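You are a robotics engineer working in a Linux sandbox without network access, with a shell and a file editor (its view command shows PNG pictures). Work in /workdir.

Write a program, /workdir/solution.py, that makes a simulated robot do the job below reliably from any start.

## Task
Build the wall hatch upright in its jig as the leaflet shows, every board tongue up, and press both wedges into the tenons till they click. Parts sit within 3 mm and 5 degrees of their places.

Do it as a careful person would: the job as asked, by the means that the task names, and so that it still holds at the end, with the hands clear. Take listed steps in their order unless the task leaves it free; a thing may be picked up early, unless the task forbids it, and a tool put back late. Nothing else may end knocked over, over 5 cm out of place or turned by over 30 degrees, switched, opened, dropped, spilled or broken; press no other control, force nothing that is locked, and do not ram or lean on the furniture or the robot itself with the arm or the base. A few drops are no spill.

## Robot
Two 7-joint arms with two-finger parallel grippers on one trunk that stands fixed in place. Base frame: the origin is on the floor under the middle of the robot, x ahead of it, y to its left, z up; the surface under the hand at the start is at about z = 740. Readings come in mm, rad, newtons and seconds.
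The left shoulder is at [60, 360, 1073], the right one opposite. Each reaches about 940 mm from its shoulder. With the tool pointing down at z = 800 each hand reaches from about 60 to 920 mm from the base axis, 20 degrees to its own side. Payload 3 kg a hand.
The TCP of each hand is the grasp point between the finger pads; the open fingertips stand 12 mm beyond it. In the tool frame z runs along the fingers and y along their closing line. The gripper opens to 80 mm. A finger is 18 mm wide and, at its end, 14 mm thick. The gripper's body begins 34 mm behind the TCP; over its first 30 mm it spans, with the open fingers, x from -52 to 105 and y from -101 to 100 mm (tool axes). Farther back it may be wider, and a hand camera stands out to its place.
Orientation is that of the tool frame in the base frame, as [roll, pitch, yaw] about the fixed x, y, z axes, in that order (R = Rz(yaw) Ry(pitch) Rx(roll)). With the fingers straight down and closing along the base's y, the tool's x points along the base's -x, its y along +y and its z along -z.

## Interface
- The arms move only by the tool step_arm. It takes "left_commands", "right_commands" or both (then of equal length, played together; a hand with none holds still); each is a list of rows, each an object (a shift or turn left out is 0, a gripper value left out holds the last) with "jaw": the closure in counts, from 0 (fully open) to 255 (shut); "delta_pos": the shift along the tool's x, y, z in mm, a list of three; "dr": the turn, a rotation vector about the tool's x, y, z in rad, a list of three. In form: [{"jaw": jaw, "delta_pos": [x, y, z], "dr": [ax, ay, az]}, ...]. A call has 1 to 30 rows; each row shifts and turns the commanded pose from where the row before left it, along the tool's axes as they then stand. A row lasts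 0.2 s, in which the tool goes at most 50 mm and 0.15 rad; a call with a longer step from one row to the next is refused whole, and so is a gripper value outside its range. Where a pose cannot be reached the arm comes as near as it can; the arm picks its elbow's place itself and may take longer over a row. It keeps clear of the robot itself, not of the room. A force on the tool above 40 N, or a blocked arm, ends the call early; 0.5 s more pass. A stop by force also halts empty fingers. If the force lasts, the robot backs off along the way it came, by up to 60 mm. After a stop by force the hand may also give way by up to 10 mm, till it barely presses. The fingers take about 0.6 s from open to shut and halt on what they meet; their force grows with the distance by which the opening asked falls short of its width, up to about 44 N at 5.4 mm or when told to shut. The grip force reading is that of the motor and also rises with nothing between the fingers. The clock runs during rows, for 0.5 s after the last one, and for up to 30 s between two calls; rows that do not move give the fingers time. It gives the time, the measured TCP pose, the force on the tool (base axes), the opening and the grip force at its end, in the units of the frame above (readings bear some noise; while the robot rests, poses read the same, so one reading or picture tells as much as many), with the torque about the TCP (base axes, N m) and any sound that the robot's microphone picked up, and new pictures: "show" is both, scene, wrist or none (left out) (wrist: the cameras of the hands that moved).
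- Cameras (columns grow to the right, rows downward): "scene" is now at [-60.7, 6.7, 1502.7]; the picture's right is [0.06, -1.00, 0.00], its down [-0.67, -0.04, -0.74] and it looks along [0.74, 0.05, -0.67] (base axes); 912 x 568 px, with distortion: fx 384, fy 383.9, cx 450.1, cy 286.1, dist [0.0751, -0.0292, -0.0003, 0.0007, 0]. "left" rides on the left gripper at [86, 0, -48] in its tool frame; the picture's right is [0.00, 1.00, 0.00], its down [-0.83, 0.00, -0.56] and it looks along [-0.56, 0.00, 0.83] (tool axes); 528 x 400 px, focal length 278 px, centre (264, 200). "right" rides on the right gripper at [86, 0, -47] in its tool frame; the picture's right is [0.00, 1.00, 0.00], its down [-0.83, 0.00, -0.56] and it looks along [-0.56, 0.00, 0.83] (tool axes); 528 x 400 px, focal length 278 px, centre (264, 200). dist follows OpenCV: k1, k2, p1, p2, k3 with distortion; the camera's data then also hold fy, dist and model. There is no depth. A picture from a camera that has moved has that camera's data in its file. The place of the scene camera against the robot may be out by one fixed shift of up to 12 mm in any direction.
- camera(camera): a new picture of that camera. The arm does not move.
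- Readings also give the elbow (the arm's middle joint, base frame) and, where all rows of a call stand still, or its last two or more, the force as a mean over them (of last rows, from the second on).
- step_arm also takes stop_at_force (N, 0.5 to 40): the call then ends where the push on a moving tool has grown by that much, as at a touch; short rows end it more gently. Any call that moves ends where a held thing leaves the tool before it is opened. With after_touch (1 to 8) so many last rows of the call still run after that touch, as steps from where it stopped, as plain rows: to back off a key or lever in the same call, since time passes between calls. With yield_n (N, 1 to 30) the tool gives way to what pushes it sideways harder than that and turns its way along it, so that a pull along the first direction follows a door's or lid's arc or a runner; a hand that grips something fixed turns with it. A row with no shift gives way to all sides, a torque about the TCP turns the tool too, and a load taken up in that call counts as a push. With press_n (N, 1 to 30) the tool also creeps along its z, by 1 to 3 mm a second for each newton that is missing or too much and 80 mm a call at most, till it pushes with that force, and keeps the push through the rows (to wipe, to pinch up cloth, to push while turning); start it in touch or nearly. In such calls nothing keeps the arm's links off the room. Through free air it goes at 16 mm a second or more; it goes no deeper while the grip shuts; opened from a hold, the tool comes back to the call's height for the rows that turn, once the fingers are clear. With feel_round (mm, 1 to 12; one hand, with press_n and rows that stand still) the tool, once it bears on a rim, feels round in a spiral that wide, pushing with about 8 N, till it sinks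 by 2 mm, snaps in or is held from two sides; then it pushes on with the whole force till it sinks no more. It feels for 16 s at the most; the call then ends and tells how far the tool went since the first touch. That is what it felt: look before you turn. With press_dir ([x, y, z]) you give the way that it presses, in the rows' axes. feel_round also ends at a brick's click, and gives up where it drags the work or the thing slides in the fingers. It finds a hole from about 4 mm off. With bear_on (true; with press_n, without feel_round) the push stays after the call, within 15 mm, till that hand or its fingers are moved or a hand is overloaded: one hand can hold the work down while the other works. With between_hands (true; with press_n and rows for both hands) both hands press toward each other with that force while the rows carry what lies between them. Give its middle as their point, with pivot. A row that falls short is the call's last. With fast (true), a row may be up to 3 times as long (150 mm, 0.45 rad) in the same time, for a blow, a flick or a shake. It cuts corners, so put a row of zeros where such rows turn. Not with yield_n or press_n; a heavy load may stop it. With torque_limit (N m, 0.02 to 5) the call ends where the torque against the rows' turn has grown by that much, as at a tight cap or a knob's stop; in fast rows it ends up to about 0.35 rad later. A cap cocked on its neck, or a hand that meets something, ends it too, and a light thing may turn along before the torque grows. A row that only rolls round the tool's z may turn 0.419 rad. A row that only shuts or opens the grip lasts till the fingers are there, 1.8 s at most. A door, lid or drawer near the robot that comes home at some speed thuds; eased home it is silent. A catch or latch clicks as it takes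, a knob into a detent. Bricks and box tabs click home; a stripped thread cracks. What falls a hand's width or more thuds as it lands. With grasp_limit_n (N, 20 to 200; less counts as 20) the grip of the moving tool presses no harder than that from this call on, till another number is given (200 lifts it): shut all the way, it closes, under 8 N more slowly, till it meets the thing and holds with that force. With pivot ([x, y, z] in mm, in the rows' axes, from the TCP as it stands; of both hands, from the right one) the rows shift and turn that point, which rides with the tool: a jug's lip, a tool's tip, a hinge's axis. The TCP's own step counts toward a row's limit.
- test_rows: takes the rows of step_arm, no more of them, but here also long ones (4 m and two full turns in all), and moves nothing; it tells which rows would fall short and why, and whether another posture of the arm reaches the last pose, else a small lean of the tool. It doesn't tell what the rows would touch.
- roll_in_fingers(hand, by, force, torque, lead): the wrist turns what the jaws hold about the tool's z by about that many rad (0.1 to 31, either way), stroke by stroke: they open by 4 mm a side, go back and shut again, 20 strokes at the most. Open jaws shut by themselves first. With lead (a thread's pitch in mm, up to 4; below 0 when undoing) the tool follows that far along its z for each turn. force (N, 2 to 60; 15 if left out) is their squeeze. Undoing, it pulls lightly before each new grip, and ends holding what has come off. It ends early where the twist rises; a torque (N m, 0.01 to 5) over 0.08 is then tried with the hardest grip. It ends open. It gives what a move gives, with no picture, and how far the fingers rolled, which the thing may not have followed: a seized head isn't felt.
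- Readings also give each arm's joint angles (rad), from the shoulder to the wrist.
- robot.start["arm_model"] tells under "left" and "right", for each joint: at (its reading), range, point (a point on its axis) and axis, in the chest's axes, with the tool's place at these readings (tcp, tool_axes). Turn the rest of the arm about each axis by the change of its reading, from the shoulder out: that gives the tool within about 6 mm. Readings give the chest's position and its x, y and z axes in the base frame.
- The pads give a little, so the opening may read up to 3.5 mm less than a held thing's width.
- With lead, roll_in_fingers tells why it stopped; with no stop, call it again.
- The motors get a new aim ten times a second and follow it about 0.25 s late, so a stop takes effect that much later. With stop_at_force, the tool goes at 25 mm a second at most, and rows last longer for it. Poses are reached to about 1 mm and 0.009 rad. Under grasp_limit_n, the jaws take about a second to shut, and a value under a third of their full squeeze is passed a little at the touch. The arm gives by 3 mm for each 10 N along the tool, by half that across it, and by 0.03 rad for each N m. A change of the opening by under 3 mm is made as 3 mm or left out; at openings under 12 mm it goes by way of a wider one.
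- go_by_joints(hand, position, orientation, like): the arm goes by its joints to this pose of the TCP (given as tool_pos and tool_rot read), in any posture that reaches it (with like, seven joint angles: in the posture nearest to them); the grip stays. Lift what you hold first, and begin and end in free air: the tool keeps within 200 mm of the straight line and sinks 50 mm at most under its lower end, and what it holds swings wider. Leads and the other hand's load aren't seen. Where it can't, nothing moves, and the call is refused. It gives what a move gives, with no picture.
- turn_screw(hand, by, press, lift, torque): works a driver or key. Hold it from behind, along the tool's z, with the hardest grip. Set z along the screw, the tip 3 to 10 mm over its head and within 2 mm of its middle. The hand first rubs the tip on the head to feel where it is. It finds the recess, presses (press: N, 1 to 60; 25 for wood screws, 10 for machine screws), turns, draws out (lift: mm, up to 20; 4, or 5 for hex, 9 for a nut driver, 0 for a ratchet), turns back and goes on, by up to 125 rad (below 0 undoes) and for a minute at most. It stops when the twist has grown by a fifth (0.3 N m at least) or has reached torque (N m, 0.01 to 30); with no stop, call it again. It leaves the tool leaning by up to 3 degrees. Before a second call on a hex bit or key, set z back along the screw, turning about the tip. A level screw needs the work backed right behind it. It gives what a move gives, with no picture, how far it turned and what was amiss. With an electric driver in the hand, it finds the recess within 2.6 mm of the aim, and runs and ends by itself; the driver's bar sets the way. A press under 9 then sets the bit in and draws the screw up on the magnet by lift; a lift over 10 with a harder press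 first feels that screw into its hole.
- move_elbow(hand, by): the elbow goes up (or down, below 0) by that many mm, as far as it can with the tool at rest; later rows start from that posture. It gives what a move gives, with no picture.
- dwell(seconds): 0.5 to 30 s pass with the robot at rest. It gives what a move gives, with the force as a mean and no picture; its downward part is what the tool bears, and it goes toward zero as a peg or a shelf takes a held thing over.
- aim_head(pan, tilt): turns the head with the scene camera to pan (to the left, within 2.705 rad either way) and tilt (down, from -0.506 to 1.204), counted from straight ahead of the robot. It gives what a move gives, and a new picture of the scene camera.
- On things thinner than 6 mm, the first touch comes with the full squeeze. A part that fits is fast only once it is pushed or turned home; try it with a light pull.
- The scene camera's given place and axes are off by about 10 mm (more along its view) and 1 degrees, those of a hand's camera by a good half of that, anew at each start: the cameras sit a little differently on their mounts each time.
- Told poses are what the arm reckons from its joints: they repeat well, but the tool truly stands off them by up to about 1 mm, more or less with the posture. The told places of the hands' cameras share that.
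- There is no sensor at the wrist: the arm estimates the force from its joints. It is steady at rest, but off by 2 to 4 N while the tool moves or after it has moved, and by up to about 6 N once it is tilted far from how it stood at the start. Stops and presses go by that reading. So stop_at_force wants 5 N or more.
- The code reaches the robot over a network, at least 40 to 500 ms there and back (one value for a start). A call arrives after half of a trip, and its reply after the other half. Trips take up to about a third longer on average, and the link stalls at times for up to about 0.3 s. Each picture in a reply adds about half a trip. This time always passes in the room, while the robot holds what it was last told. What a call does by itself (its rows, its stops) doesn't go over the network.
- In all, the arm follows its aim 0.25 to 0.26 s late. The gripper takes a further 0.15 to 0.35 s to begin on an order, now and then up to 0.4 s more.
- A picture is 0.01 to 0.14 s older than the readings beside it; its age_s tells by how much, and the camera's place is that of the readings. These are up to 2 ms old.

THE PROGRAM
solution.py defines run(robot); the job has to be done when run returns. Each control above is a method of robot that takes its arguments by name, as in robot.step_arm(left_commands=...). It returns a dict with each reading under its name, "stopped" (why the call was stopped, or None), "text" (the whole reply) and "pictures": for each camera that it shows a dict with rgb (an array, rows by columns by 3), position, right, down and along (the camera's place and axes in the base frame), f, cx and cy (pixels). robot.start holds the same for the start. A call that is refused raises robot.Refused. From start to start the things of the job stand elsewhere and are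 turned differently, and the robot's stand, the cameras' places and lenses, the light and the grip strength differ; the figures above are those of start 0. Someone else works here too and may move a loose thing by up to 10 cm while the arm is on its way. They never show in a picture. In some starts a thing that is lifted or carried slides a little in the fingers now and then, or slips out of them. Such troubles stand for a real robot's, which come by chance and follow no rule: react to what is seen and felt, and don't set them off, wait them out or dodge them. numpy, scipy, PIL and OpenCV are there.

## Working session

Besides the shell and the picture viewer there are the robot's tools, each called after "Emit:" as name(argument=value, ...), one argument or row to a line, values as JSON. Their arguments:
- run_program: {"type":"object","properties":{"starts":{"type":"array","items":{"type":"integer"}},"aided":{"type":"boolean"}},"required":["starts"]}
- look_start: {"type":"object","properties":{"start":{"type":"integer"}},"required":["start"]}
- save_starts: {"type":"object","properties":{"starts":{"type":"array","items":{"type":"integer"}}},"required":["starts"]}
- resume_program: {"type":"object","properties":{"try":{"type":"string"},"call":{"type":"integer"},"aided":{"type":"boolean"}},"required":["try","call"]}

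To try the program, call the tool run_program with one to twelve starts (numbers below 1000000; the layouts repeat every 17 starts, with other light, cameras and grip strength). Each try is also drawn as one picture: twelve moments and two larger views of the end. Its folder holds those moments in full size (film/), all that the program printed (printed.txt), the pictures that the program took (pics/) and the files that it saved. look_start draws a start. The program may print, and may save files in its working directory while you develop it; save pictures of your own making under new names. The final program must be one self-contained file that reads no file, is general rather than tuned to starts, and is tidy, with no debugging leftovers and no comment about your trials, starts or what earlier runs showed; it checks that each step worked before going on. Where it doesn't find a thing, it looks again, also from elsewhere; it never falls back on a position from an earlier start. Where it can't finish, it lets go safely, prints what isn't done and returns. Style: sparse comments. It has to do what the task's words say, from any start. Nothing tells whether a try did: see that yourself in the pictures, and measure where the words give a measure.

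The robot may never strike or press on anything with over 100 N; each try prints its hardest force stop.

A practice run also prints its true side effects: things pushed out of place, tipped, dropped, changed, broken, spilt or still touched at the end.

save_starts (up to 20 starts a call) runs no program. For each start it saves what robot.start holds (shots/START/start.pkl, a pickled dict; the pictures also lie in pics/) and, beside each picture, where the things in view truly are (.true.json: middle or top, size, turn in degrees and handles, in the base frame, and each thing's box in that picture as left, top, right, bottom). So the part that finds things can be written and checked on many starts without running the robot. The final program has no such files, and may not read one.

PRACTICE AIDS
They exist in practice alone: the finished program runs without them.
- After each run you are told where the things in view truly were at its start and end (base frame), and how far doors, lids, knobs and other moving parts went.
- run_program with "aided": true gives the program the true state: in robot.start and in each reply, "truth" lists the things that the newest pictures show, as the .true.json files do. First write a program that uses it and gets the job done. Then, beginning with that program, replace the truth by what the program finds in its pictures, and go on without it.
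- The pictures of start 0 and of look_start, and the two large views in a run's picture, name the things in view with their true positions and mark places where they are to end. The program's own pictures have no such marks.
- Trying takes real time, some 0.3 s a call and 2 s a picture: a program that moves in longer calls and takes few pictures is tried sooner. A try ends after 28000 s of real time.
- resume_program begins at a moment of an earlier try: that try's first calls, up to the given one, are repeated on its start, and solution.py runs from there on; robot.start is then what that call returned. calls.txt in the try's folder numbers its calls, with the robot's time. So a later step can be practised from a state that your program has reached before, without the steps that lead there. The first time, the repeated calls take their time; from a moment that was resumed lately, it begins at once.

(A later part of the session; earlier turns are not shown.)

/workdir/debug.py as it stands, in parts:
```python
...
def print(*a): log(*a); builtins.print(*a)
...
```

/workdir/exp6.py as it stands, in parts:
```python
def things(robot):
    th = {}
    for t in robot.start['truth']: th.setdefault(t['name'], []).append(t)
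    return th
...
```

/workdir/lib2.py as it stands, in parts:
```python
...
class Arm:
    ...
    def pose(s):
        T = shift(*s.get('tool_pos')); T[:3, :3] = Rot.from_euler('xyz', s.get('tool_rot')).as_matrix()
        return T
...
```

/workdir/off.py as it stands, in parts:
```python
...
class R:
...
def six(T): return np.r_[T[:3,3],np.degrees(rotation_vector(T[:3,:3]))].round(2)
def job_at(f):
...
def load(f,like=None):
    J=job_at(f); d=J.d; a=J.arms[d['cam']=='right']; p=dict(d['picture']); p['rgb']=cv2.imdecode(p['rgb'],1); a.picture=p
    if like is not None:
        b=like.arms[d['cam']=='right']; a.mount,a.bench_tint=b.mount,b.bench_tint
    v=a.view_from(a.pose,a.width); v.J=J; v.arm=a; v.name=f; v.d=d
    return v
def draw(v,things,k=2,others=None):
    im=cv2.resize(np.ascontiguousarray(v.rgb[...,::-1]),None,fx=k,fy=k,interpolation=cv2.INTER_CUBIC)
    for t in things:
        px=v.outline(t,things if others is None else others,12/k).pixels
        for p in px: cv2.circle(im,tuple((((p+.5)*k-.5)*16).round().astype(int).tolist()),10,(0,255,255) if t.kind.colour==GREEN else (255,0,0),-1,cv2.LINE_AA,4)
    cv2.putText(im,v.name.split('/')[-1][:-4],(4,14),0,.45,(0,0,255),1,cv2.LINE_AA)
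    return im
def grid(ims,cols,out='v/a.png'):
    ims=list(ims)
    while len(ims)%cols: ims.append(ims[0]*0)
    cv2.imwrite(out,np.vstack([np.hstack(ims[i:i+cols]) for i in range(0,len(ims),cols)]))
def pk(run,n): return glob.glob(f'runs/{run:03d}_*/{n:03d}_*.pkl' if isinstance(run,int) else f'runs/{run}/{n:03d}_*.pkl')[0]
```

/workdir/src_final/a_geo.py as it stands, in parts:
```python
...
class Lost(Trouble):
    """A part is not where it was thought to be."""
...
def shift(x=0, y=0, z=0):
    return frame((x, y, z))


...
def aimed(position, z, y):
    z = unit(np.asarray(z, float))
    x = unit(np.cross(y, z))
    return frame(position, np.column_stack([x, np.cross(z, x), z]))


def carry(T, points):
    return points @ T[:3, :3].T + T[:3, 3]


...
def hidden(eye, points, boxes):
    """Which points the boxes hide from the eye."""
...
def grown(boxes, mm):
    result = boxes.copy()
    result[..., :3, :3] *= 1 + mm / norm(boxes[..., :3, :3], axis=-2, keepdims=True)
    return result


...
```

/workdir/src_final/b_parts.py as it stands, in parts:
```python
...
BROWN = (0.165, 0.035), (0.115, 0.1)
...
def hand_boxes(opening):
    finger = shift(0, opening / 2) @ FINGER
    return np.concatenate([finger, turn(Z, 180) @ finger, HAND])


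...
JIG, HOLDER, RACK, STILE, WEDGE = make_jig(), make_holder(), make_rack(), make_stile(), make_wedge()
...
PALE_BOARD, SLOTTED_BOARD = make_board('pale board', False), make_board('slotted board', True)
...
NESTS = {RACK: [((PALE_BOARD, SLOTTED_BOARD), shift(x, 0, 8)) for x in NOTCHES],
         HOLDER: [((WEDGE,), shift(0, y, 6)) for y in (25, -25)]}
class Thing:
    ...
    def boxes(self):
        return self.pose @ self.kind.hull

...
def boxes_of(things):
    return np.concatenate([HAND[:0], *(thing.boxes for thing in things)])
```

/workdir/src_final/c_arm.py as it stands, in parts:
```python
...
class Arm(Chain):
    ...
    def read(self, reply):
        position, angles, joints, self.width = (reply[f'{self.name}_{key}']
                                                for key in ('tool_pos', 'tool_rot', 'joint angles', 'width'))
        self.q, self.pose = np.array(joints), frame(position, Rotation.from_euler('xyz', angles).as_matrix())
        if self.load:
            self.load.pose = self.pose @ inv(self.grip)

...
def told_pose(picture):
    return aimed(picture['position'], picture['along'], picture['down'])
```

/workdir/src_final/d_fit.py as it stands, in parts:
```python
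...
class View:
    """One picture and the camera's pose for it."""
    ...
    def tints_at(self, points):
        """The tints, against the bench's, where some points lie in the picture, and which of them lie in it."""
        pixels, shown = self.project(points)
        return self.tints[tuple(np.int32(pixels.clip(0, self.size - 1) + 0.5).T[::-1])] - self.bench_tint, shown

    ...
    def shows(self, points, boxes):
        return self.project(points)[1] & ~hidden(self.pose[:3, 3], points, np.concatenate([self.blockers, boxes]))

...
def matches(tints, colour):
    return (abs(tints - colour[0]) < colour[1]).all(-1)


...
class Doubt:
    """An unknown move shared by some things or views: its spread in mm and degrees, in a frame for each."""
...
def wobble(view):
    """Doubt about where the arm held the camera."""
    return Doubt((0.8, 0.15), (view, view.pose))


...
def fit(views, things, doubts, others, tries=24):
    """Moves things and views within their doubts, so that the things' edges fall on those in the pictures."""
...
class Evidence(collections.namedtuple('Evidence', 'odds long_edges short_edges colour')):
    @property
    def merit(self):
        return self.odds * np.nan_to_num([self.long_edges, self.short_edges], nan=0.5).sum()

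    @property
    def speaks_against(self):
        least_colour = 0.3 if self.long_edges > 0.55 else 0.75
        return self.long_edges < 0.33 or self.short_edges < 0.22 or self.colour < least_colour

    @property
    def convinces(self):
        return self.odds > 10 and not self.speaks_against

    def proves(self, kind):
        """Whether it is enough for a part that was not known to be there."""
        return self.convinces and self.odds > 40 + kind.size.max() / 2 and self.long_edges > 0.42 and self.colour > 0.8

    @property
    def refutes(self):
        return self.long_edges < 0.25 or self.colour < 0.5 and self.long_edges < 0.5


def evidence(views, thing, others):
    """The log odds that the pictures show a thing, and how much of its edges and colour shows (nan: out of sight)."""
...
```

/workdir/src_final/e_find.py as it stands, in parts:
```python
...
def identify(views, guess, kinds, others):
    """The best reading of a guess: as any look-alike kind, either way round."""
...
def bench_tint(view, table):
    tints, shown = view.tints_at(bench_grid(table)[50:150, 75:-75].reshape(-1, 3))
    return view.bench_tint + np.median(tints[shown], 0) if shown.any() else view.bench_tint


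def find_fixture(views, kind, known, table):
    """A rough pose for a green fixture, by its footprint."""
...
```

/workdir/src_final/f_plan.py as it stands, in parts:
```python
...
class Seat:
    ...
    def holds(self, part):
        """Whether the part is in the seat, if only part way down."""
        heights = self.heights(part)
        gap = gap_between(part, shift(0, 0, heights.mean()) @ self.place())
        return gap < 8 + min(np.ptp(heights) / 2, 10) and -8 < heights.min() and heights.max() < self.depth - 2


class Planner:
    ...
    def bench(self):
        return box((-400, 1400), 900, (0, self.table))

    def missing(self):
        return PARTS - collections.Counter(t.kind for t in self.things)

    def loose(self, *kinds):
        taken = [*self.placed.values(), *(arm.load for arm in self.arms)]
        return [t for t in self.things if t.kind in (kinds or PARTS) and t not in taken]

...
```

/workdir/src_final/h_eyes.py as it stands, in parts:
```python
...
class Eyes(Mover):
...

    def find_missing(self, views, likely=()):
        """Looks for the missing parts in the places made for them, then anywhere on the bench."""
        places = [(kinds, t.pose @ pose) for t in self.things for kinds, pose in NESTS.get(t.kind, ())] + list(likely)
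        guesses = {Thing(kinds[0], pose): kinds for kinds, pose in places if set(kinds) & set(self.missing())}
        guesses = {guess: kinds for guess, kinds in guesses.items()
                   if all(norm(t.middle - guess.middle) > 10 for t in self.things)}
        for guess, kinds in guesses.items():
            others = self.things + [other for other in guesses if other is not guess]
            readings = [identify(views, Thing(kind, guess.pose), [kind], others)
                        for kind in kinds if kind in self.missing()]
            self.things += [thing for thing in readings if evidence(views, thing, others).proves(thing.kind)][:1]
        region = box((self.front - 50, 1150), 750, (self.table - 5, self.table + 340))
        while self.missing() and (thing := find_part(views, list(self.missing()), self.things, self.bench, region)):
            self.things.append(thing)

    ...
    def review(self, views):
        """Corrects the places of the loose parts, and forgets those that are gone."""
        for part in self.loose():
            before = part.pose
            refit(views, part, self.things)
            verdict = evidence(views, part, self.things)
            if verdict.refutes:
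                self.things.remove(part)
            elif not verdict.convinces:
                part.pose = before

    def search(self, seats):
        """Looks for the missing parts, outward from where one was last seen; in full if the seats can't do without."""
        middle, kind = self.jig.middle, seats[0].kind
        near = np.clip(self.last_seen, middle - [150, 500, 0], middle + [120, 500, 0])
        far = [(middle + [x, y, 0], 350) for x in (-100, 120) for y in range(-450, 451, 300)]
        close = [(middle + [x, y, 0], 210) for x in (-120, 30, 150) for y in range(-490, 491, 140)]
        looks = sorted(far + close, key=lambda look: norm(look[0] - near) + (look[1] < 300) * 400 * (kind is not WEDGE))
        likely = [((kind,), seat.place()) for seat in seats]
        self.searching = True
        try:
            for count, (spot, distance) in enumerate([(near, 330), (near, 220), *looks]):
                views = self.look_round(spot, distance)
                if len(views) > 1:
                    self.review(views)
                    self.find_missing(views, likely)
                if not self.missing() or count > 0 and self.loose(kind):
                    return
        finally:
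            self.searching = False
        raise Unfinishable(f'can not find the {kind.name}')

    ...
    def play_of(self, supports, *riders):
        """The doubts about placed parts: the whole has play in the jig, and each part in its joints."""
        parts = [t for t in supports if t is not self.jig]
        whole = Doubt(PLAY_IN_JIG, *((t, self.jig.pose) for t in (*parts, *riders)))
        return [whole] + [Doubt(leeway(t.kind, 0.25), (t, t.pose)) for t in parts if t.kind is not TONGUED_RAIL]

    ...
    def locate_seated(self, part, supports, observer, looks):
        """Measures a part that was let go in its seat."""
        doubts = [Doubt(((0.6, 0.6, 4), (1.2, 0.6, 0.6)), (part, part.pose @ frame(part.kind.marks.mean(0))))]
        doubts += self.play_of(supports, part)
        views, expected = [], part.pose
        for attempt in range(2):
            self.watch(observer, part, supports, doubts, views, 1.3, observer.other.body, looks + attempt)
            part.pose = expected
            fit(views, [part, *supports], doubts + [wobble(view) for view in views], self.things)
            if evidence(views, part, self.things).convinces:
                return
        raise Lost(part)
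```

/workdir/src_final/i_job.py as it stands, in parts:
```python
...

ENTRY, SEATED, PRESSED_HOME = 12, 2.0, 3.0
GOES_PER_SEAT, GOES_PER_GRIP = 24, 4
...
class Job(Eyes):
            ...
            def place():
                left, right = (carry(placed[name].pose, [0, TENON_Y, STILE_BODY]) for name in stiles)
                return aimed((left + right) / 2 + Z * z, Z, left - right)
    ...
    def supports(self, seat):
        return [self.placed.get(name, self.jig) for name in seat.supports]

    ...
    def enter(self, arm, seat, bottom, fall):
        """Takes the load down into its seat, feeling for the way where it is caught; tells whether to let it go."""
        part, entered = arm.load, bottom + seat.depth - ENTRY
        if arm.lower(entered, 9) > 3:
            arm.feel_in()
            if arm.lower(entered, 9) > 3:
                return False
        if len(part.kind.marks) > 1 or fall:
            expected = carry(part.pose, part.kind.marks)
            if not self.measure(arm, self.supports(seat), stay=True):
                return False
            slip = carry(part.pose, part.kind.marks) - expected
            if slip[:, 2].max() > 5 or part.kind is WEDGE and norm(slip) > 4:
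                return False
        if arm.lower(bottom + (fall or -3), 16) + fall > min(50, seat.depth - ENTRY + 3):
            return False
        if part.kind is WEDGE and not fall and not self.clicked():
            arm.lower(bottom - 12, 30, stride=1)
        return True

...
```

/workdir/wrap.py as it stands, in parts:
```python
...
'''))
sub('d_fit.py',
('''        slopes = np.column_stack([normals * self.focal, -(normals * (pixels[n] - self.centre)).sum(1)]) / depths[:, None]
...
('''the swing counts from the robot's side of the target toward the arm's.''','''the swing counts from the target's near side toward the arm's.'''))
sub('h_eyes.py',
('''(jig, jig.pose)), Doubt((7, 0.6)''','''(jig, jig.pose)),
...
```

```bash
cd /workdir && export OMP_NUM_THREADS=1 OPENBLAS_NUM_THREADS=1 && cat tools.py | head -30 && cat > t40.py <<'E'
from off import *
M={n:f for (n,t),f in pickle.load(open('v/map5004.pkl','rb'))}
r=R(); r.start=pickle.load(open('shots/0/start.pkl','rb')); J=Job(r)
def pic(f):
    p=json.load(open(f[:-3]+'json')); p['rgb']=cv2.imread(f)[...,::-1].copy(); return p
NOM={a.name:a.mount.copy() for a in J.arms}
def view(n):
    f=M[n]; a=J.arms['right' in f]; p=pic(f); tool=told_pose(p)@inv(NOM[a.name])
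    v=View(p,tool@a.mount,tool@hand_boxes(80)[:6],a.bench_tint); v.name=f'x/{n}____'; v.tool=tool; v.arm=a; return v
def calib():
    for a in J.arms:
        ns=[n for n in M if a.name in M[n]][:5]; views=[view(n) for n in ns]
        a.bench_tint=bench_tint(views[0],740)
        for v in views: v.bench_tint=a.bench_tint
        jig=find_fixture(views,JIG,[],740)
        fit(views,[jig],[Doubt(((6,6,1),(0,0,2)),(jig,jig.pose)),Doubt((7,.6),*((v,v.pose) for v in views))]+[Doubt((.5,.1),(v,v.tool)) for v in views],[])
        m=np.mean([inv(v.tool)@v.pose for v in views],0); a.mount=aimed(m[:3,3],m[:3,2],m[:3,1]); J.jig=jig
        print(a.name,ns,evidence(views,jig,[]),six(jig.pose),a.bench_tint)
    J.things=[J.jig]
def build(upto):
    J.things=[J.jig]; J.placed.clear()
    for s in [s for st in J.steps for s in st][:upto]:
        t=Thing(s.kind,s.place()); J.things.append(t); J.placed[s.name]=t
calib()
if __name__=='__main__':
    build(7); part=J.things[-1]; sup=[J.placed['left stile'],J.placed['right stile']]; ims=[]
    for ns in ([337],[341],[337,341],[337,341,342,345],[345],[352],[354],[357],[361],[368],[373],[376],[380],[385],[390],[392],[394]):
        build(7); part=J.things[-1]; sup=[J.placed['left stile'],J.placed['right stile']]
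        vs=[view(n) for n in ns]; p0=part.pose
        doubts=[Doubt(((0.6,0.6,4),(1.2,0.6,0.6)),(part,part.pose))]+J.play_of(sup,part)
        fit(vs,[part,*sup],doubts+[wobble(v) for v in vs],J.things)
        print(ns,'E(%d %.2f %.2f %.2f)'%evidence(vs,part,J.things),six(inv(p0)@part.pose))
        if len(ns)==1: ims.append(draw(vs[0],[part,*sup],1,J.things))
    grid(ims,4)
E
python t40.py
```

```text
import numpy as np, pickle, cv2, sys, glob
np.set_printoptions(precision=2, suppress=True, linewidth=200)
def source(names=None):
    return ''.join(open(f).read() for f in sorted(glob.glob('/workdir/src/[a-y]_*.py')) if names is None or f.split('/')[-1][0] in names)
def scene_proj(p,P):
    C=np.array([p['right'],p['down'],p['along']]).T
    q=(P-np.array(p['position']))@C; xy=q[:,:2]/q[:,2:]
    if 'dist' in p:
        r2=(xy**2).sum(1,keepdims=True); d=p['dist']; xy=xy*(1+d[0]*r2+d[1]*r2*r2)
    return xy*p['f']+[p['cx'],p['cy']], q[:,2]>20
CUBE=np.array([[x,y,z] for x in(-1,1) for y in(-1,1) for z in(-1,1)],float)
def draw_boxes(im,p,boxes,k=2,col=(255,0,0)):
    for B in boxes:
        uv,ok=scene_proj(p,CUBE@B[:3,:3].T+B[:3,3])
        for i in range(8):
            for j in range(i):
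                if bin(i^j).count('1')==1 and ok[i] and ok[j]: cv2.line(im,tuple((uv[i]*k).astype(int).tolist()),tuple((uv[j]*k).astype(int).tolist()),col,1,cv2.LINE_AA)
left [6, 10, 13, 15, 19] Evidence(odds=np.float64(2177.1104009017054), long_edges=np.float64(0.612363251356509), short_edges=np.float64(0.518246876797039), colour=np.float64(1.0)) [786.32  -0.67 752.57   0.     0.    -0.08] [0.09 0.13]
right [33, 37, 40, 42, 46] Evidence(odds=np.float64(3521.535952204812), long_edges=np.float64(0.7227814166932577), short_edges=np.float64(0.601183243445579), colour=np.float64(1.0)) [785.35   0.19 752.53   0.     0.    -0.13] [0.1  0.15]
[337] E(69 0.36 nan 1.00) [ 0.24 -0.27  0.21  0.29 -0.09  0.12]
[341] E(62 0.27 nan 1.00) [ 0.36 -0.3   1.82 -0.35  0.32  0.26]
[337, 341] E(122 0.30 nan 0.99) [ 0.7  -0.52  0.25  0.39  0.24  0.4 ]
[337, 341, 342, 345] E(219 0.31 nan 0.99) [ 0.8  -0.79  0.14  0.4   0.61  0.67]
[345] E(21 0.46 nan 0.98) [-0.12 -0.4   0.57 -0.36 -0.02  0.07]
[352] E(207 0.29 nan 1.00) [ 0.3  -0.36  0.14 -0.18  0.19 -0.09]
[354] E(363 0.40 nan 1.00) [-0.08 -0.23  1.63 -0.21  0.33 -0.09]
[357] E(190 0.40 nan 1.00) [ 0.24 -0.33  0.52  0.04  0.09  0.16]
[361] E(21 nan nan 1.00) [-0.12 -0.14 -0.36  0.09 -0.04 -0.06]
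[368] E(236 0.65 nan 0.96) [ 0.01 -0.25  0.12  0.04  0.04  0.08]
[373] E(0 nan nan nan) [-0.   -0.06 -0.01  0.   -0.01  0.01]
[376] E(34 nan nan 1.00) [ 0.   -0.23 -0.52  0.08  0.04 -0.04]
[380] E(0 nan nan nan) [ 0.1  -0.52 -0.09  0.    0.01 -0.02]
[385] E(30 nan nan nan) [ 0.12 -0.22  0.55 -0.19 -0.03  0.02]
[390] E(0 nan nan nan) [ 0.   -0.19 -0.42  0.05 -0.09 -0.03]
[392] E(59 0.35 nan nan) [ 0.11 -0.31  0.03  0.03  0.01 -0.05]
[394] E(0 nan nan nan) [ 0.02 -0.11 -0.55  0.02 -0.01 -0.03]
```

View /workdir/v/a.png

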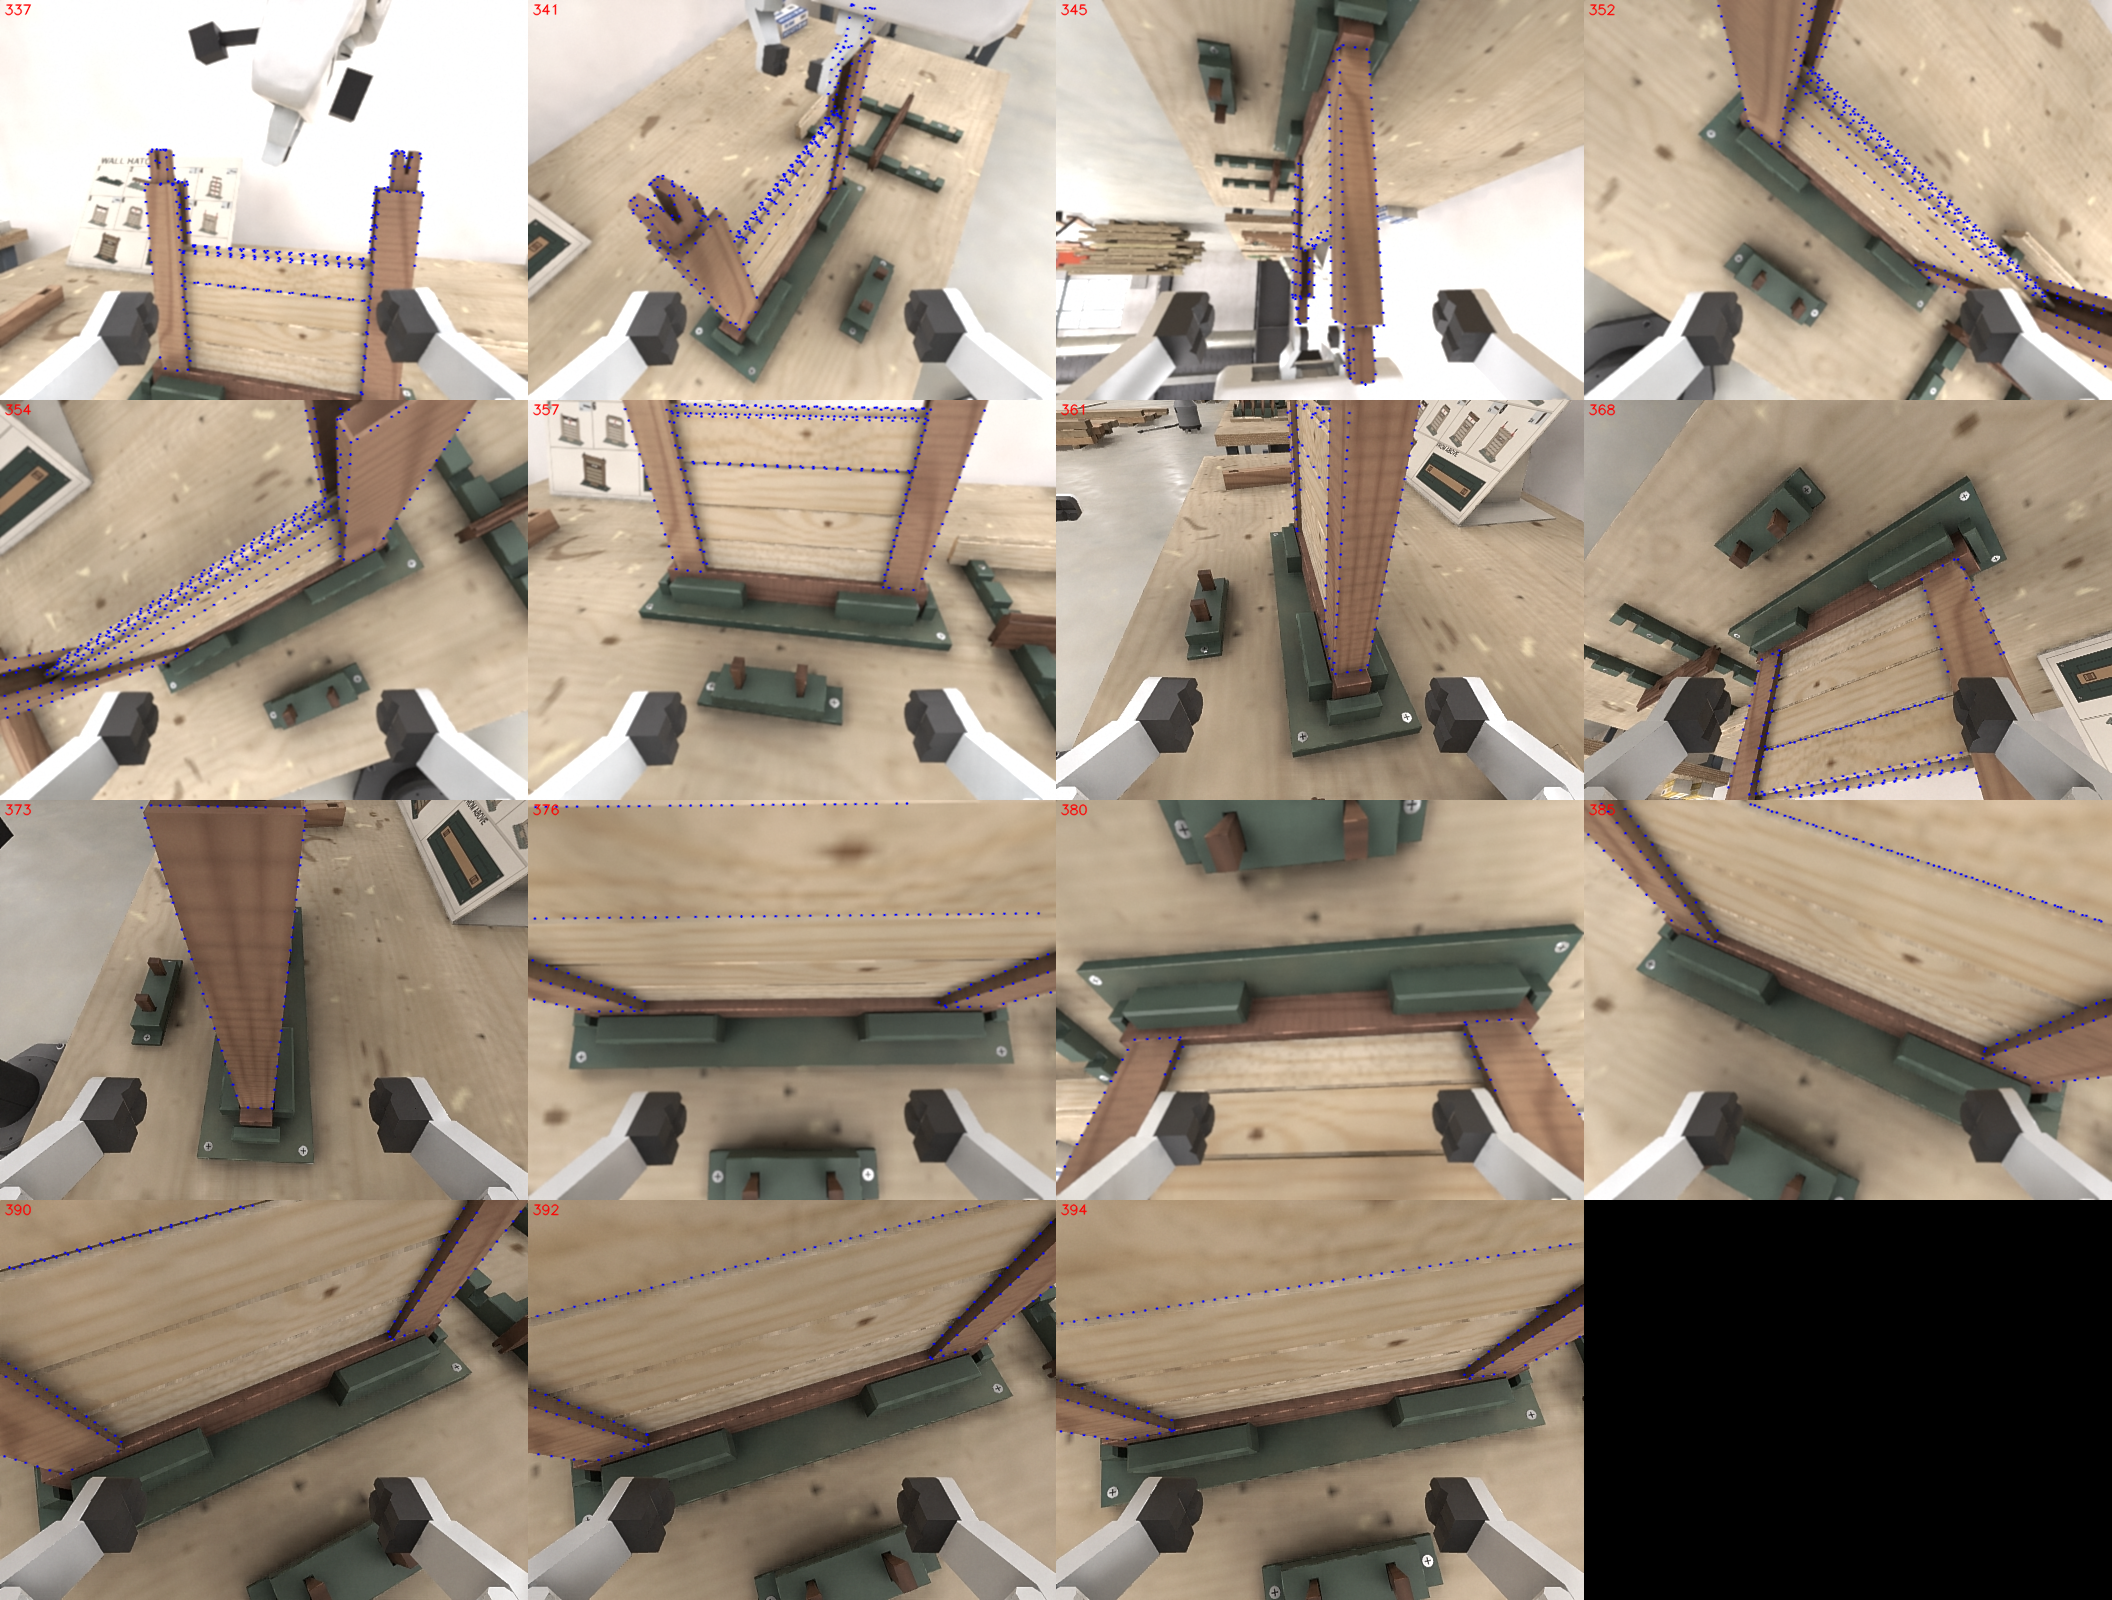

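```bash
cd /workdir && export OMP_NUM_THREADS=1 OPENBLAS_NUM_THREADS=1 && cat > t41.py <<'E'
from off import *
import re
CLOUD=np.random.default_rng(1).uniform(-1,1,(1500,3))*[0.3,1,0.8]
def cover(views,thing,others,backs,m=1.5):
    points=carry(thing.boxes[0],CLOUD); taken=grown(boxes_of(t for t in others if t is not thing),m)
    behind=grown(boxes_of(t for t in backs if t.kind.colour!=thing.kind.colour),-m); out=[]
    for v in views:
        eye=v.pose[:3,3]; n=v.shows(points,taken)&hidden(eye,eye+9*(points-eye),behind)
        t=v.tints_at(points[n])[0]
        out.append(np.c_[matches(t,thing.kind.colour),matches(t,BROWN)])
    out=np.concatenate(out)
    return len(out),*(out.mean(0) if len(out) else (np.nan,np.nan))
if __name__=='__main__':
  rows=[]
  for f in sorted(glob.glob('runs/02[67]*/log.txt')):
    run=f.split('/')[1]; on=False; groups=[]
    for l in open(f):
        if l.startswith('>'):
            on='locate_seated' in l and 'pale board' in l
            if on: groups.append([])
        m=re.match(r'\s*(\d+) shot',l)
        if on and m: groups[-1].append(int(m[1]))
        if l.startswith('PLACED') or l.startswith('!!'): on=False
    for g in groups:
        vs=[load(pk(run,n)) for n in g]; J=vs[0].J; seats=[s for st in J.steps for s in st]; k=len(J.placed)
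        part=min(J.loose(PALE_BOARD),key=lambda t:norm(t.middle-carry(seats[k].place(),PALE_BOARD.middle))); sup=J.supports(seats[k])
        def test(part):
            doubts=[Doubt(((0.6,0.6,4),(1.2,0.6,0.6)),(part,part.pose))]+J.play_of(sup,part)
            fit(vs,[part,*sup],doubts+[wobble(v) for v in vs],J.things)
            return [*evidence(vs,part,J.things),*cover(vs,part,J.things,J.placed.values())]
        a=test(part); b=[np.nan]*7
        if k<8:
            J.placed[seats[k].name]=part; nxt=Thing(PALE_BOARD,shift(0,0,36)@part.pose); J.things.append(nxt); b=test(nxt)
        print(run,k-2,len(g),'present %4.0f %.2f %.2f %.2f | %3.0f %.2f %.2f'%tuple(a),'  absent %4.0f %.2f %.2f %.2f | %3.0f %.2f %.2f'%tuple(b),flush=True)
E
python t41.py
cat > t42.py <<'E'
from t40 import *
import t41
for ns in ([337],[341],[337,341],[337,341,342,345],[345],[352],[354],[357],[361],[368],[352,354,357,361,368,373]):
    build(7); part=J.things[-1]; vs=[view(n) for n in ns]
    print(ns,'%3.0f %.2f %.2f'%t41.cover(vs,part,J.things,J.placed.values()),end=' absent ')
    nxt=Thing(PALE_BOARD,shift(0,0,36)@part.pose); print('%3.0f %.2f %.2f'%t41.cover(vs,nxt,J.things,J.placed.values()))
E
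python t42.py | tail -11
```

```text
026_start102 1 2 present  298 0.62 nan 1.00 | 957 1.00 0.00   absent  -98 0.15 nan 0.23 | 261 0.30 0.71
026_start102 2 1 present  205 0.67 nan 1.00 |  51 1.00 0.00   absent -185 0.00 nan 0.01 |   9 0.00 1.00
026_start102 3 2 present  516 0.56 nan 0.99 | 196 1.00 0.00   absent -209 0.07 nan 0.43 | 167 0.01 1.00
026_start102 4 2 present  619 0.52 nan 1.00 | 250 1.00 0.00   absent -202 0.06 nan 0.47 | 270 0.27 0.76
026_start102 6 1 present  291 0.66 nan 1.00 |  76 1.00 0.00   absent  nan nan nan nan | nan nan nan
026_start103 1 1 present  358 0.78 nan 0.99 |  61 1.00 0.00   absent -185 0.00 nan 0.04 |  55 0.00 1.00
026_start103 2 2 present  892 0.61 nan 0.93 | 181 0.99 0.02   absent -670 0.05 nan 0.49 | 152 0.02 0.98
026_start103 3 2 present  726 0.69 nan 0.99 | 157 1.00 0.01   absent -489 0.02 nan 0.22 | 107 0.04 0.96
026_start103 4 2 present  437 0.64 nan 0.99 | 354 0.99 0.03   absent -187 0.15 nan 0.35 | 292 0.75 0.26
026_start103 6 1 present  316 0.60 nan 1.00 |  63 1.00 0.00   absent  nan nan nan nan | nan nan nan
026_start104 1 2 present  659 0.63 nan 1.00 | 927 1.00 0.00   absent -587 0.12 nan 0.46 | 171 0.06 0.94
026_start104 2 2 present  580 0.48 nan 0.99 | 196 1.00 0.00   absent -739 0.05 nan 0.70 | 170 0.01 0.99
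026_start104 3 2 present  633 0.43 nan 1.00 | 226 1.00 0.00   absent -612 0.22 nan 0.41 | 131 0.01 0.99
026_start104 4 2 present  321 0.58 nan 0.97 | 307 1.00 0.00   absent -159 0.12 nan 0.37 | 322 0.29 0.72
026_start104 6 1 present  140 0.41 nan 1.00 |  79 1.00 0.00   absent  nan nan nan nan | nan nan nan
026_start105 1 1 present  380 0.70 nan 1.00 |  61 1.00 0.00   absent -166 0.01 nan 0.03 |  20 0.05 0.95
026_start105 2 2 present  926 0.59 nan 0.99 | 298 1.00 0.00   absent -471 0.38 nan 0.45 | 107 0.20 0.81
026_start105 3 2 present  825 0.52 nan 1.00 | 312 1.00 0.00   absent -862 0.02 nan 0.53 | 112 0.01 0.99
026_start105 4 2 present  404 0.68 nan 0.99 | 959 1.00 0.00   absent   61 0.26 nan 0.45 | 1036 0.84 0.16
026_start105 6 1 present  143 0.42 nan 1.00 |  70 1.00 0.00   absent  nan nan nan nan | nan nan nan
026_start106 1 2 present  329 0.77 nan 1.00 | 774 1.00 0.00   absent -128 0.10 nan 0.36 | 674 0.91 0.09
026_start106 2 2 present  442 0.64 nan 1.00 | 104 1.00 0.02   absent -173 0.17 nan 0.53 | 107 0.06 0.96
026_start106 3 2 present  471 0.59 nan 1.00 | 165 1.00 0.00   absent -275 0.15 nan 0.46 | 141 0.08 0.94
026_start106 4 2 present  802 0.53 nan 1.00 | 139 0.96 0.05   absent  -70 0.16 nan 0.53 | 117 0.00 1.00
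026_start106 6 2 present  479 0.65 nan 0.97 | 159 1.00 0.00   absent  nan nan nan nan | nan nan nan
026_start107 1 1 present  335 0.63 nan 1.00 |  63 1.00 0.00   absent -194 0.01 nan 0.02 |  15 0.07 0.93
026_start107 2 2 present  433 0.57 nan 0.99 | 130 1.00 0.02   absent -358 0.03 nan 0.50 |  87 0.01 1.00
026_start107 3 2 present  461 0.62 nan 1.00 | 561 1.00 0.00   absent -116 0.14 nan 0.41 | 404 0.73 0.31
026_start107 4 2 present  441 0.66 nan 1.00 | 752 1.00 0.00   absent  -33 0.21 nan 0.53 | 353 0.80 0.22
026_start107 6 1 present  173 0.58 nan 1.00 |  72 1.00 0.00   absent  nan nan nan nan | nan nan nan
026_start108 1 2 present  890 0.67 nan 1.00 | 1135 1.00 0.00   absent -610 0.03 nan 0.60 | 234 0.22 0.79
026_start108 2 2 present  566 0.51 nan 0.99 | 163 0.97 0.06   absent -364 0.31 nan 0.56 | 115 0.01 0.98
026_start108 3 2 present  540 0.45 nan 1.00 | 194 1.00 0.00   absent -459 0.09 nan 0.42 | 165 0.00 1.00
026_start108 4 1 present  371 0.72 nan 0.97 | 115 1.00 0.00   absent -232 0.00 nan 0.00 |   0 nan nan
026_start108 6 1 present  338 0.54 nan 1.00 |  99 1.00 0.00   absent  nan nan nan nan | nan nan nan
026_start109 1 2 present  493 0.74 nan 1.00 | 1094 1.00 0.00   absent  -82 0.22 nan 0.21 | 205 0.36 0.67
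026_start109 2 2 present  409 0.66 nan 0.96 | 180 0.98 0.04   absent -207 0.06 nan 0.50 | 127 0.10 0.91
026_start109 3 2 present  475 0.52 nan 1.00 | 291 0.99 0.03   absent  -58 0.14 nan 0.48 | 305 0.25 0.75
026_start109 4 2 present  604 0.63 nan 0.99 | 433 1.00 0.01   absent  -22 0.19 nan 0.53 | 421 0.78 0.24
026_start109 6 1 present  280 0.54 nan 1.00 |  72 1.00 0.00   absent  nan nan nan nan | nan nan nan
027_start110 1 2 present  437 0.69 nan 0.99 | 952 1.00 0.00   absent -148 0.08 nan 0.24 | 399 0.69 0.33
027_start110 2 2 present  448 0.64 nan 1.00 | 180 1.00 0.00   absent -247 0.09 nan 0.49 | 120 0.23 0.79
027_start110 3 2 present  380 0.46 nan 1.00 | 148 1.00 0.00   absent -443 0.07 nan 0.39 |  94 0.00 1.00
027_start110 4 2 present  519 0.52 nan 0.99 | 214 1.00 0.00   absent -351 0.03 nan 0.53 | 157 0.11 0.90
027_start110 6 1 present  253 0.64 nan 1.00 |  79 1.00 0.00   absent  nan nan nan nan | nan nan nan
027_start111 1 2 present  450 0.73 nan 1.00 | 746 1.00 0.00   absent -229 0.15 nan 0.36 | 193 0.07 0.93
027_start111 2 2 present  788 0.55 nan 0.99 | 212 1.00 0.00   absent -528 0.18 nan 0.48 | 144 0.01 0.99
027_start111 3 2 present  681 0.50 nan 0.99 | 228 1.00 0.00   absent -437 0.04 nan 0.34 |  51 0.00 1.00
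027_start111 4 2 present  504 0.47 nan 1.00 | 123 1.00 0.02   absent -229 0.18 nan 0.10 | 102 0.00 1.00
027_start111 6 1 present  256 0.54 nan 1.00 |  63 1.00 0.00   absent  nan nan nan nan | nan nan nan
027_start112 1 2 present  655 0.73 nan 1.00 | 496 1.00 0.00   absent -316 0.19 nan 0.52 |  94 0.02 0.98
027_start112 2 2 present  485 0.53 nan 0.98 | 262 0.98 0.02   absent -323 0.09 nan 0.48 | 270 0.12 0.90
027_start112 3 2 present  466 0.59 nan 1.00 | 122 1.00 0.02   absent -481 0.01 nan 0.08 |  51 0.00 1.00
027_start112 4 2 present  627 0.57 nan 0.99 | 148 0.97 0.04   absent -463 0.17 nan 0.50 | 166 0.13 0.88
027_start112 6 1 present  272 0.54 nan 1.00 |  58 1.00 0.00   absent  nan nan nan nan | nan nan nan
027_start113 1 1 present  263 0.65 nan 0.97 |  72 0.89 0.24   absent -112 0.03 nan 0.00 |  48 0.02 0.85
027_start113 2 2 present  329 0.58 nan 0.93 | 573 0.98 0.05   absent -139 0.09 nan 0.27 | 406 0.67 0.34
027_start113 3 2 present  727 0.52 nan 1.00 | 324 1.00 0.03   absent -875 0.15 nan 0.60 | 179 0.03 0.98
027_start113 4 2 present  304 0.39 nan 0.99 | 163 0.94 0.04   absent -358 0.08 nan 0.10 | 124 0.00 1.00
027_start113 6 1 present  178 0.56 nan 1.00 | 282 1.00 0.00   absent  nan nan nan nan | nan nan nan
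027_start114 1 2 present  965 0.63 nan 0.94 | 1233 0.97 0.09   absent -494 0.24 nan 0.74 | 245 0.22 0.78
027_start114 2 2 present  631 0.61 nan 0.74 | 234 0.78 0.29   absent -646 0.05 nan 0.50 | 206 0.01 0.99
027_start114 3 2 present  615 0.56 nan 0.87 | 140 0.80 0.29   absent -561 0.04 nan 0.11 | 129 0.00 1.00
027_start114 4 2 present  529 0.51 nan 1.00 | 187 1.00 0.00   absent -457 0.04 nan 0.50 | 176 0.15 0.85
027_start114 6 1 present  252 0.64 nan 1.00 |  66 1.00 0.00   absent  nan nan nan nan | nan nan nan
027_start115 1 2 present  524 0.58 nan 1.00 | 407 1.00 0.00   absent -409 0.21 nan 0.53 |  98 0.02 0.98
027_start115 2 2 present  587 0.45 nan 0.99 | 174 1.00 0.00   absent -577 0.10 nan 0.50 | 164 0.01 0.99
027_start115 3 2 present  223 0.54 nan 0.99 | 248 1.00 0.00   absent -246 0.04 nan 0.38 | 253 0.15 0.87
027_start115 4 2 present  238 0.49 nan 1.00 | 1173 1.00 0.01   absent -132 0.30 nan 0.50 | 1216 0.95 0.07
027_start115 6 1 present  154 0.52 nan 1.00 |  77 1.00 0.00   absent  nan nan nan nan | nan nan nan
027_start116 1 2 present  531 0.60 nan 1.00 | 965 1.00 0.00   absent -536 0.02 nan 0.45 | 199 0.19 0.82
027_start116 2 2 present  457 0.44 nan 0.99 | 224 1.00 0.00   absent -913 0.03 nan 0.77 | 124 0.03 0.98
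027_start116 3 2 present  395 0.68 nan 1.00 | 245 1.00 0.00   absent -115 0.12 nan 0.27 | 189 0.46 0.59
027_start116 4 2 present  427 0.44 nan 0.99 | 174 1.00 0.00   absent -486 0.05 nan 0.51 | 164 0.01 0.99
027_start116 6 1 present  293 0.53 nan 1.00 |  77 1.00 0.00   absent  nan nan nan nan | nan nan nan
027_start117 1 2 present  878 0.71 nan 1.00 | 558 1.00 0.00   absent -652 0.06 nan 0.51 | 127 0.01 0.99
027_start117 2 2 present 1146 0.60 nan 0.97 | 198 0.98 0.04   absent -494 0.02 nan 0.59 |  57 0.07 0.93
027_start117 3 2 present  375 0.68 nan 0.99 | 241 0.99 0.02   absent -203 0.07 nan 0.44 | 204 0.19 0.85
027_start117 4 2 present  696 0.51 nan 0.94 | 125 0.93 0.13   absent -385 0.06 nan 0.49 | 119 0.00 1.00
027_start117 6 2 present  300 0.64 nan 1.00 | 646 1.00 0.00   absent  nan nan nan nan | nan nan nan
[337]  21 0.81 0.38 absent  21 0.00 1.00
[341] 172 1.00 0.00 absent 172 0.19 0.83
[337, 341] 193 0.98 0.04 absent 193 0.17 0.84
[337, 341, 342, 345] 712 0.99 0.01 absent 712 0.11 0.90
[345] 347 1.00 0.00 absent 347 0.04 0.97
[352] 158 0.99 0.03 absent 187 0.19 0.82
[354] 233 1.00 0.01 absent 230 0.38 0.63
[357]  20 1.00 0.05 absent   0 nan nan
[361] 427 1.00 0.00 absent   0 nan nan
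[368]  93 1.00 0.00 absent   0 nan nan
[352, 354, 357, 361, 368, 373] 931 1.00 0.01 absent 417 0.29 0.72
```

```bash
cd /workdir && python - <<'E'
import re,glob,collections
# what was left of the way at the last lowering of each entry
d=collections.defaultdict(list)
for f in sorted(glob.glob('runs/02[0-7]*/log.txt')):
    last=None
    for l in open(f):
        m=re.match(r'= \d+ lower \w+ \S+ 16 -> (\S+)',l)
        if m: last=float(m[1])
        m=re.match(r'= (\d+) enter \w+ (.*?) [\d.]+ (\d+) -> (\w+)',l)
        if m:
            if last is not None: d[(m[2].replace('left ','').replace('right ',''),int(m[3]))].append(last)
            if last is not None and last>9: print(f[5:17],l.strip(),last)
            last=None
for k,v in sorted(d.items()): v.sort(); print(k,len(v),v[0],v[len(v)//2],v[-3:])
E
```

```text
('board 1', 20) 1 0.5 0.5 [0.5]
('board 1', 40) 43 -0.9 -0.1 [0.4, 0.5, 0.5]
('board 2', 0) 1 2.5 2.5 [2.5]
('board 2', 20) 33 -0.6 -0.1 [0.4, 0.5, 0.5]
('board 2', 40) 10 -0.4 -0.1 [0.1, 0.1, 0.4]
('board 3', 0) 36 2.1 2.9 [3.4, 3.4, 3.5]
('board 3', 20) 2 -0.8 0.2 [-0.8, 0.2]
('board 3', 40) 6 -0.6 -0.0 [-0.0, -0.0, 0.5]
('board 4', 0) 42 2.2 2.9 [3.3, 3.4, 3.6]
('board 5', 0) 42 0.2 2.8 [3.2, 3.6, 3.8]
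('board 6', 0) 41 -0.1 2.7 [3.3, 3.4, 3.5]
('bottom rail', 0) 44 1.0 2.8 [3.3, 3.4, 3.7]
('stile', 0) 89 1.0 3.2 [3.8, 4.2, 4.3]
('top rail', 0) 39 2.1 2.9 [3.4, 3.4, 6.9]
('wedge', 0) 28 2.7 4.0 [4.6, 4.6, 4.7]
('wedge', 6) 49 -4.4 -0.0 [0.5, 1.7, 3.6]
```

```bash
cd /workdir && export OMP_NUM_THREADS=1 OPENBLAS_NUM_THREADS=1 && cat > ed.py <<'EOF'
def sub(p, *pairs):
    p = 'src/' + p; s = open(p).read()
    for a, b in pairs:
        assert s.count(a) == 1, (p, a, s.count(a))
        s = s.replace(a, b)
    open(p, 'w').write(s)
EOF
python - <<'EOF'
from ed import sub
sub('d_fit.py',('''    @property
    def refutes(self):
''','''    def betrays(self, kind):
        """Whether inner edges give away a pale board in its seat, where its outline may fade into the bench."""
        return kind is PALE_BOARD and self.odds > 100 and self.colour > 0.7

    @property
    def refutes(self):
'''))
sub('h_eyes.py',
('''    def find_missing(self, views, likely=()):
        """Looks for the missing parts in the places made for them, then anywhere on the bench."""
        places = [(kinds, t.pose @ pose) for t in self.things for kinds, pose in NESTS.get(t.kind, ())] + list(likely)
''','''    def find_missing(self, views, seats=()):
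        """Looks for the missing parts in the places made for them, then anywhere on the bench."""
        for seat in seats:
            if seat.kind in self.missing() and not any(seat.holds(part) for part in self.loose(seat.kind)):
                thing = identify(views, Thing(seat.kind, seat.place()), [seat.kind], self.things)
                verdict = evidence(views, thing, self.things)
                if verdict.proves(thing.kind) or verdict.betrays(thing.kind):
                    self.things.append(thing)
        places = [(kinds, t.pose @ pose) for t in self.things for kinds, pose in NESTS.get(t.kind, ())]
'''),
('''        likely = [((kind,), seat.place()) for seat in seats]
''','''        first = [(near, 330), (near, 220), *((carry(seat.place(), kind.middle), 260) for seat in seats)]
'''),
('''enumerate([(near, 330), (near, 220), *looks]):''','''enumerate(first + looks, 1):'''),
('''self.find_missing(views, likely)''','''self.find_missing(views, seats)'''),
('''count > 0 and self.loose(kind)''','''count >= len(first) and self.loose(kind)'''),
('''            if evidence(views, part, self.things).convinces:
                return
        raise Lost(part)
''','''            verdict = evidence(views, part, self.things)
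            if verdict.convinces or verdict.betrays(part.kind):
                return
        raise Lost(part)
'''))
sub('i_job.py',('''> min(50, seat.depth - ENTRY + 3):''','''> min(BLOCKED + fall, seat.depth - ENTRY + 3):'''),
('''ENTRY, SEATED, PRESSED_HOME = 12, 2.0, 3.0''','''ENTRY, BLOCKED, SEATED, PRESSED_HOME = 12, 22, 2.0, 3.0'''))
EOF
grep -n "BLOCKED" src/i_job.py; sed -n '/def review/,/def check_pick/p' src/h_eyes.py
cat > t43.py <<'E'
from off import *
import re
# seat test on the views of logged searches: the next board seat is empty there, the one below is filled
for f in sorted(glob.glob('runs/02[1-7]*/log.txt')):
    run=f.split('/')[1]; on=False; groups=[]
    for l in open(f):
        if l.startswith('>'):
            on='look_round' in l
            if on: groups.append([])
        m=re.match(r'\s*(\d+) shot',l)
        if on and m: groups[-1].append(int(m[1]))
    for g in groups:
        if len(g)<2: continue
        try: J=job_at(pk(run,g[0]))
        except IndexError: continue
        k=len(J.placed)
        if not 3<=k<=8: continue
        vs=[load(pk(run,n)) for n in g]; seats=[s for st in J.steps for s in st]
        def test(seat,things):
            t=identify(vs,Thing(PALE_BOARD,seat.place()),[PALE_BOARD],things); e=evidence(vs,t,things)
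            return '%5.0f %.2f %.2f %.2f'%e+(' B' if e.betrays(PALE_BOARD) else '  ')+('P' if e.proves(PALE_BOARD) else ' ')+('^' if t.pose[2,2]>0 else 'v')
        s=f'{run} {g[0]:4d} n{k-2} empty '+test(seats[k],J.things)
        if k>3 and seats[k-1].kind is PALE_BOARD: s+='  filled '+test(seats[k-1],[t for t in J.things if t is not J.placed[seats[k-1].name]])
        print(s,flush=True)
E
timeout 560 python t43.py > v/t43.txt; wc -l v/t43.txt; sort -k5 -n -r v/t43.txt | head -12; echo; grep filled v/t43.txt | sed 's/.*filled//' | sort -n | awk '{print}' | head -70 | column -c 160
```

```text
5:ENTRY, BLOCKED, SEATED, PRESSED_HOME = 12, 22, 2.0, 3.0
176:        if arm.lower(bottom + (fall or -3), 16) + fall > min(BLOCKED + fall, seat.depth - ENTRY + 3):
    def review(self, views):
        """Corrects the places of the loose parts, and forgets those that are gone."""
        for part in self.loose():
            before = part.pose
            refit(views, part, self.things)
            verdict = evidence(views, part, self.things)
            if verdict.refutes:
                self.things.remove(part)
            elif not verdict.convinces:
                part.pose = before

    def search(self, seats):
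        """Looks for the missing parts, outward from where one was last seen; in full if the seats can't do without."""
        middle, kind = self.jig.middle, seats[0].kind
        near = np.clip(self.last_seen, middle - [150, 500, 0], middle + [120, 500, 0])
        far = [(middle + [x, y, 0], 350) for x in (-100, 120) for y in range(-450, 451, 300)]
        close = [(middle + [x, y, 0], 210) for x in (-120, 30, 150) for y in range(-490, 491, 140)]
        looks = sorted(far + close, key=lambda look: norm(look[0] - near) + (look[1] < 300) * 400 * (kind is not WEDGE))
        first = [(near, 330), (near, 220), *((carry(seat.place(), kind.middle), 260) for seat in seats)]
        self.searching = True
        try:
            for count, (spot, distance) in enumerate(first + looks, 1):
                views = self.look_round(spot, distance)
                if len(views) > 1:
                    self.review(views)
                    self.find_missing(views, seats)
                if not self.missing() or count >= len(first) and self.loose(kind):
                    return
        finally:
            self.searching = False
        raise Unfinishable(f'can not find the {kind.name}')

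    def check_pick(self, arm, part):
253 v/t43.txt
021_start4  644 n5 empty   261 0.28 nan 0.01   v  filled  1712 0.74 nan 0.01   ^
021_start4  695 n5 empty   234 0.31 nan 0.10   v  filled  1416 0.72 nan 0.01   ^
021_start4  917 n5 empty   153 0.72 nan 0.49   ^  filled   671 0.72 nan 0.04   ^
021_start4  941 n5 empty   104 0.44 nan 0.79 B v  filled   684 0.74 nan 0.00   ^
027_start114  250 n1 empty    74 0.53 nan 0.74   ^
021_start4  805 n5 empty    72 0.64 nan 0.43   ^  filled   424 0.77 nan 0.01   ^
021_start4  669 n5 empty    67 0.85 nan nan   v  filled   220 0.59 nan 0.00   ^
021_start4  975 n5 empty    57 0.05 nan 0.31   ^  filled   577 0.81 nan 0.00   ^
021_start4  409 n2 empty    54 0.62 nan 0.24   ^  filled    91 0.59 nan 1.00   ^
023_start7  265 n2 empty    42 0.43 nan 0.48   ^  filled    68 0.48 nan 1.00   ^
021_start2  398 n2 empty    18 0.49 nan 0.58   ^  filled   115 0.59 nan 0.96 B ^
021_start4  535 n4 empty    16 0.81 nan nan   ^  filled    24 nan nan 0.86   ^
bash: column: command not found
```

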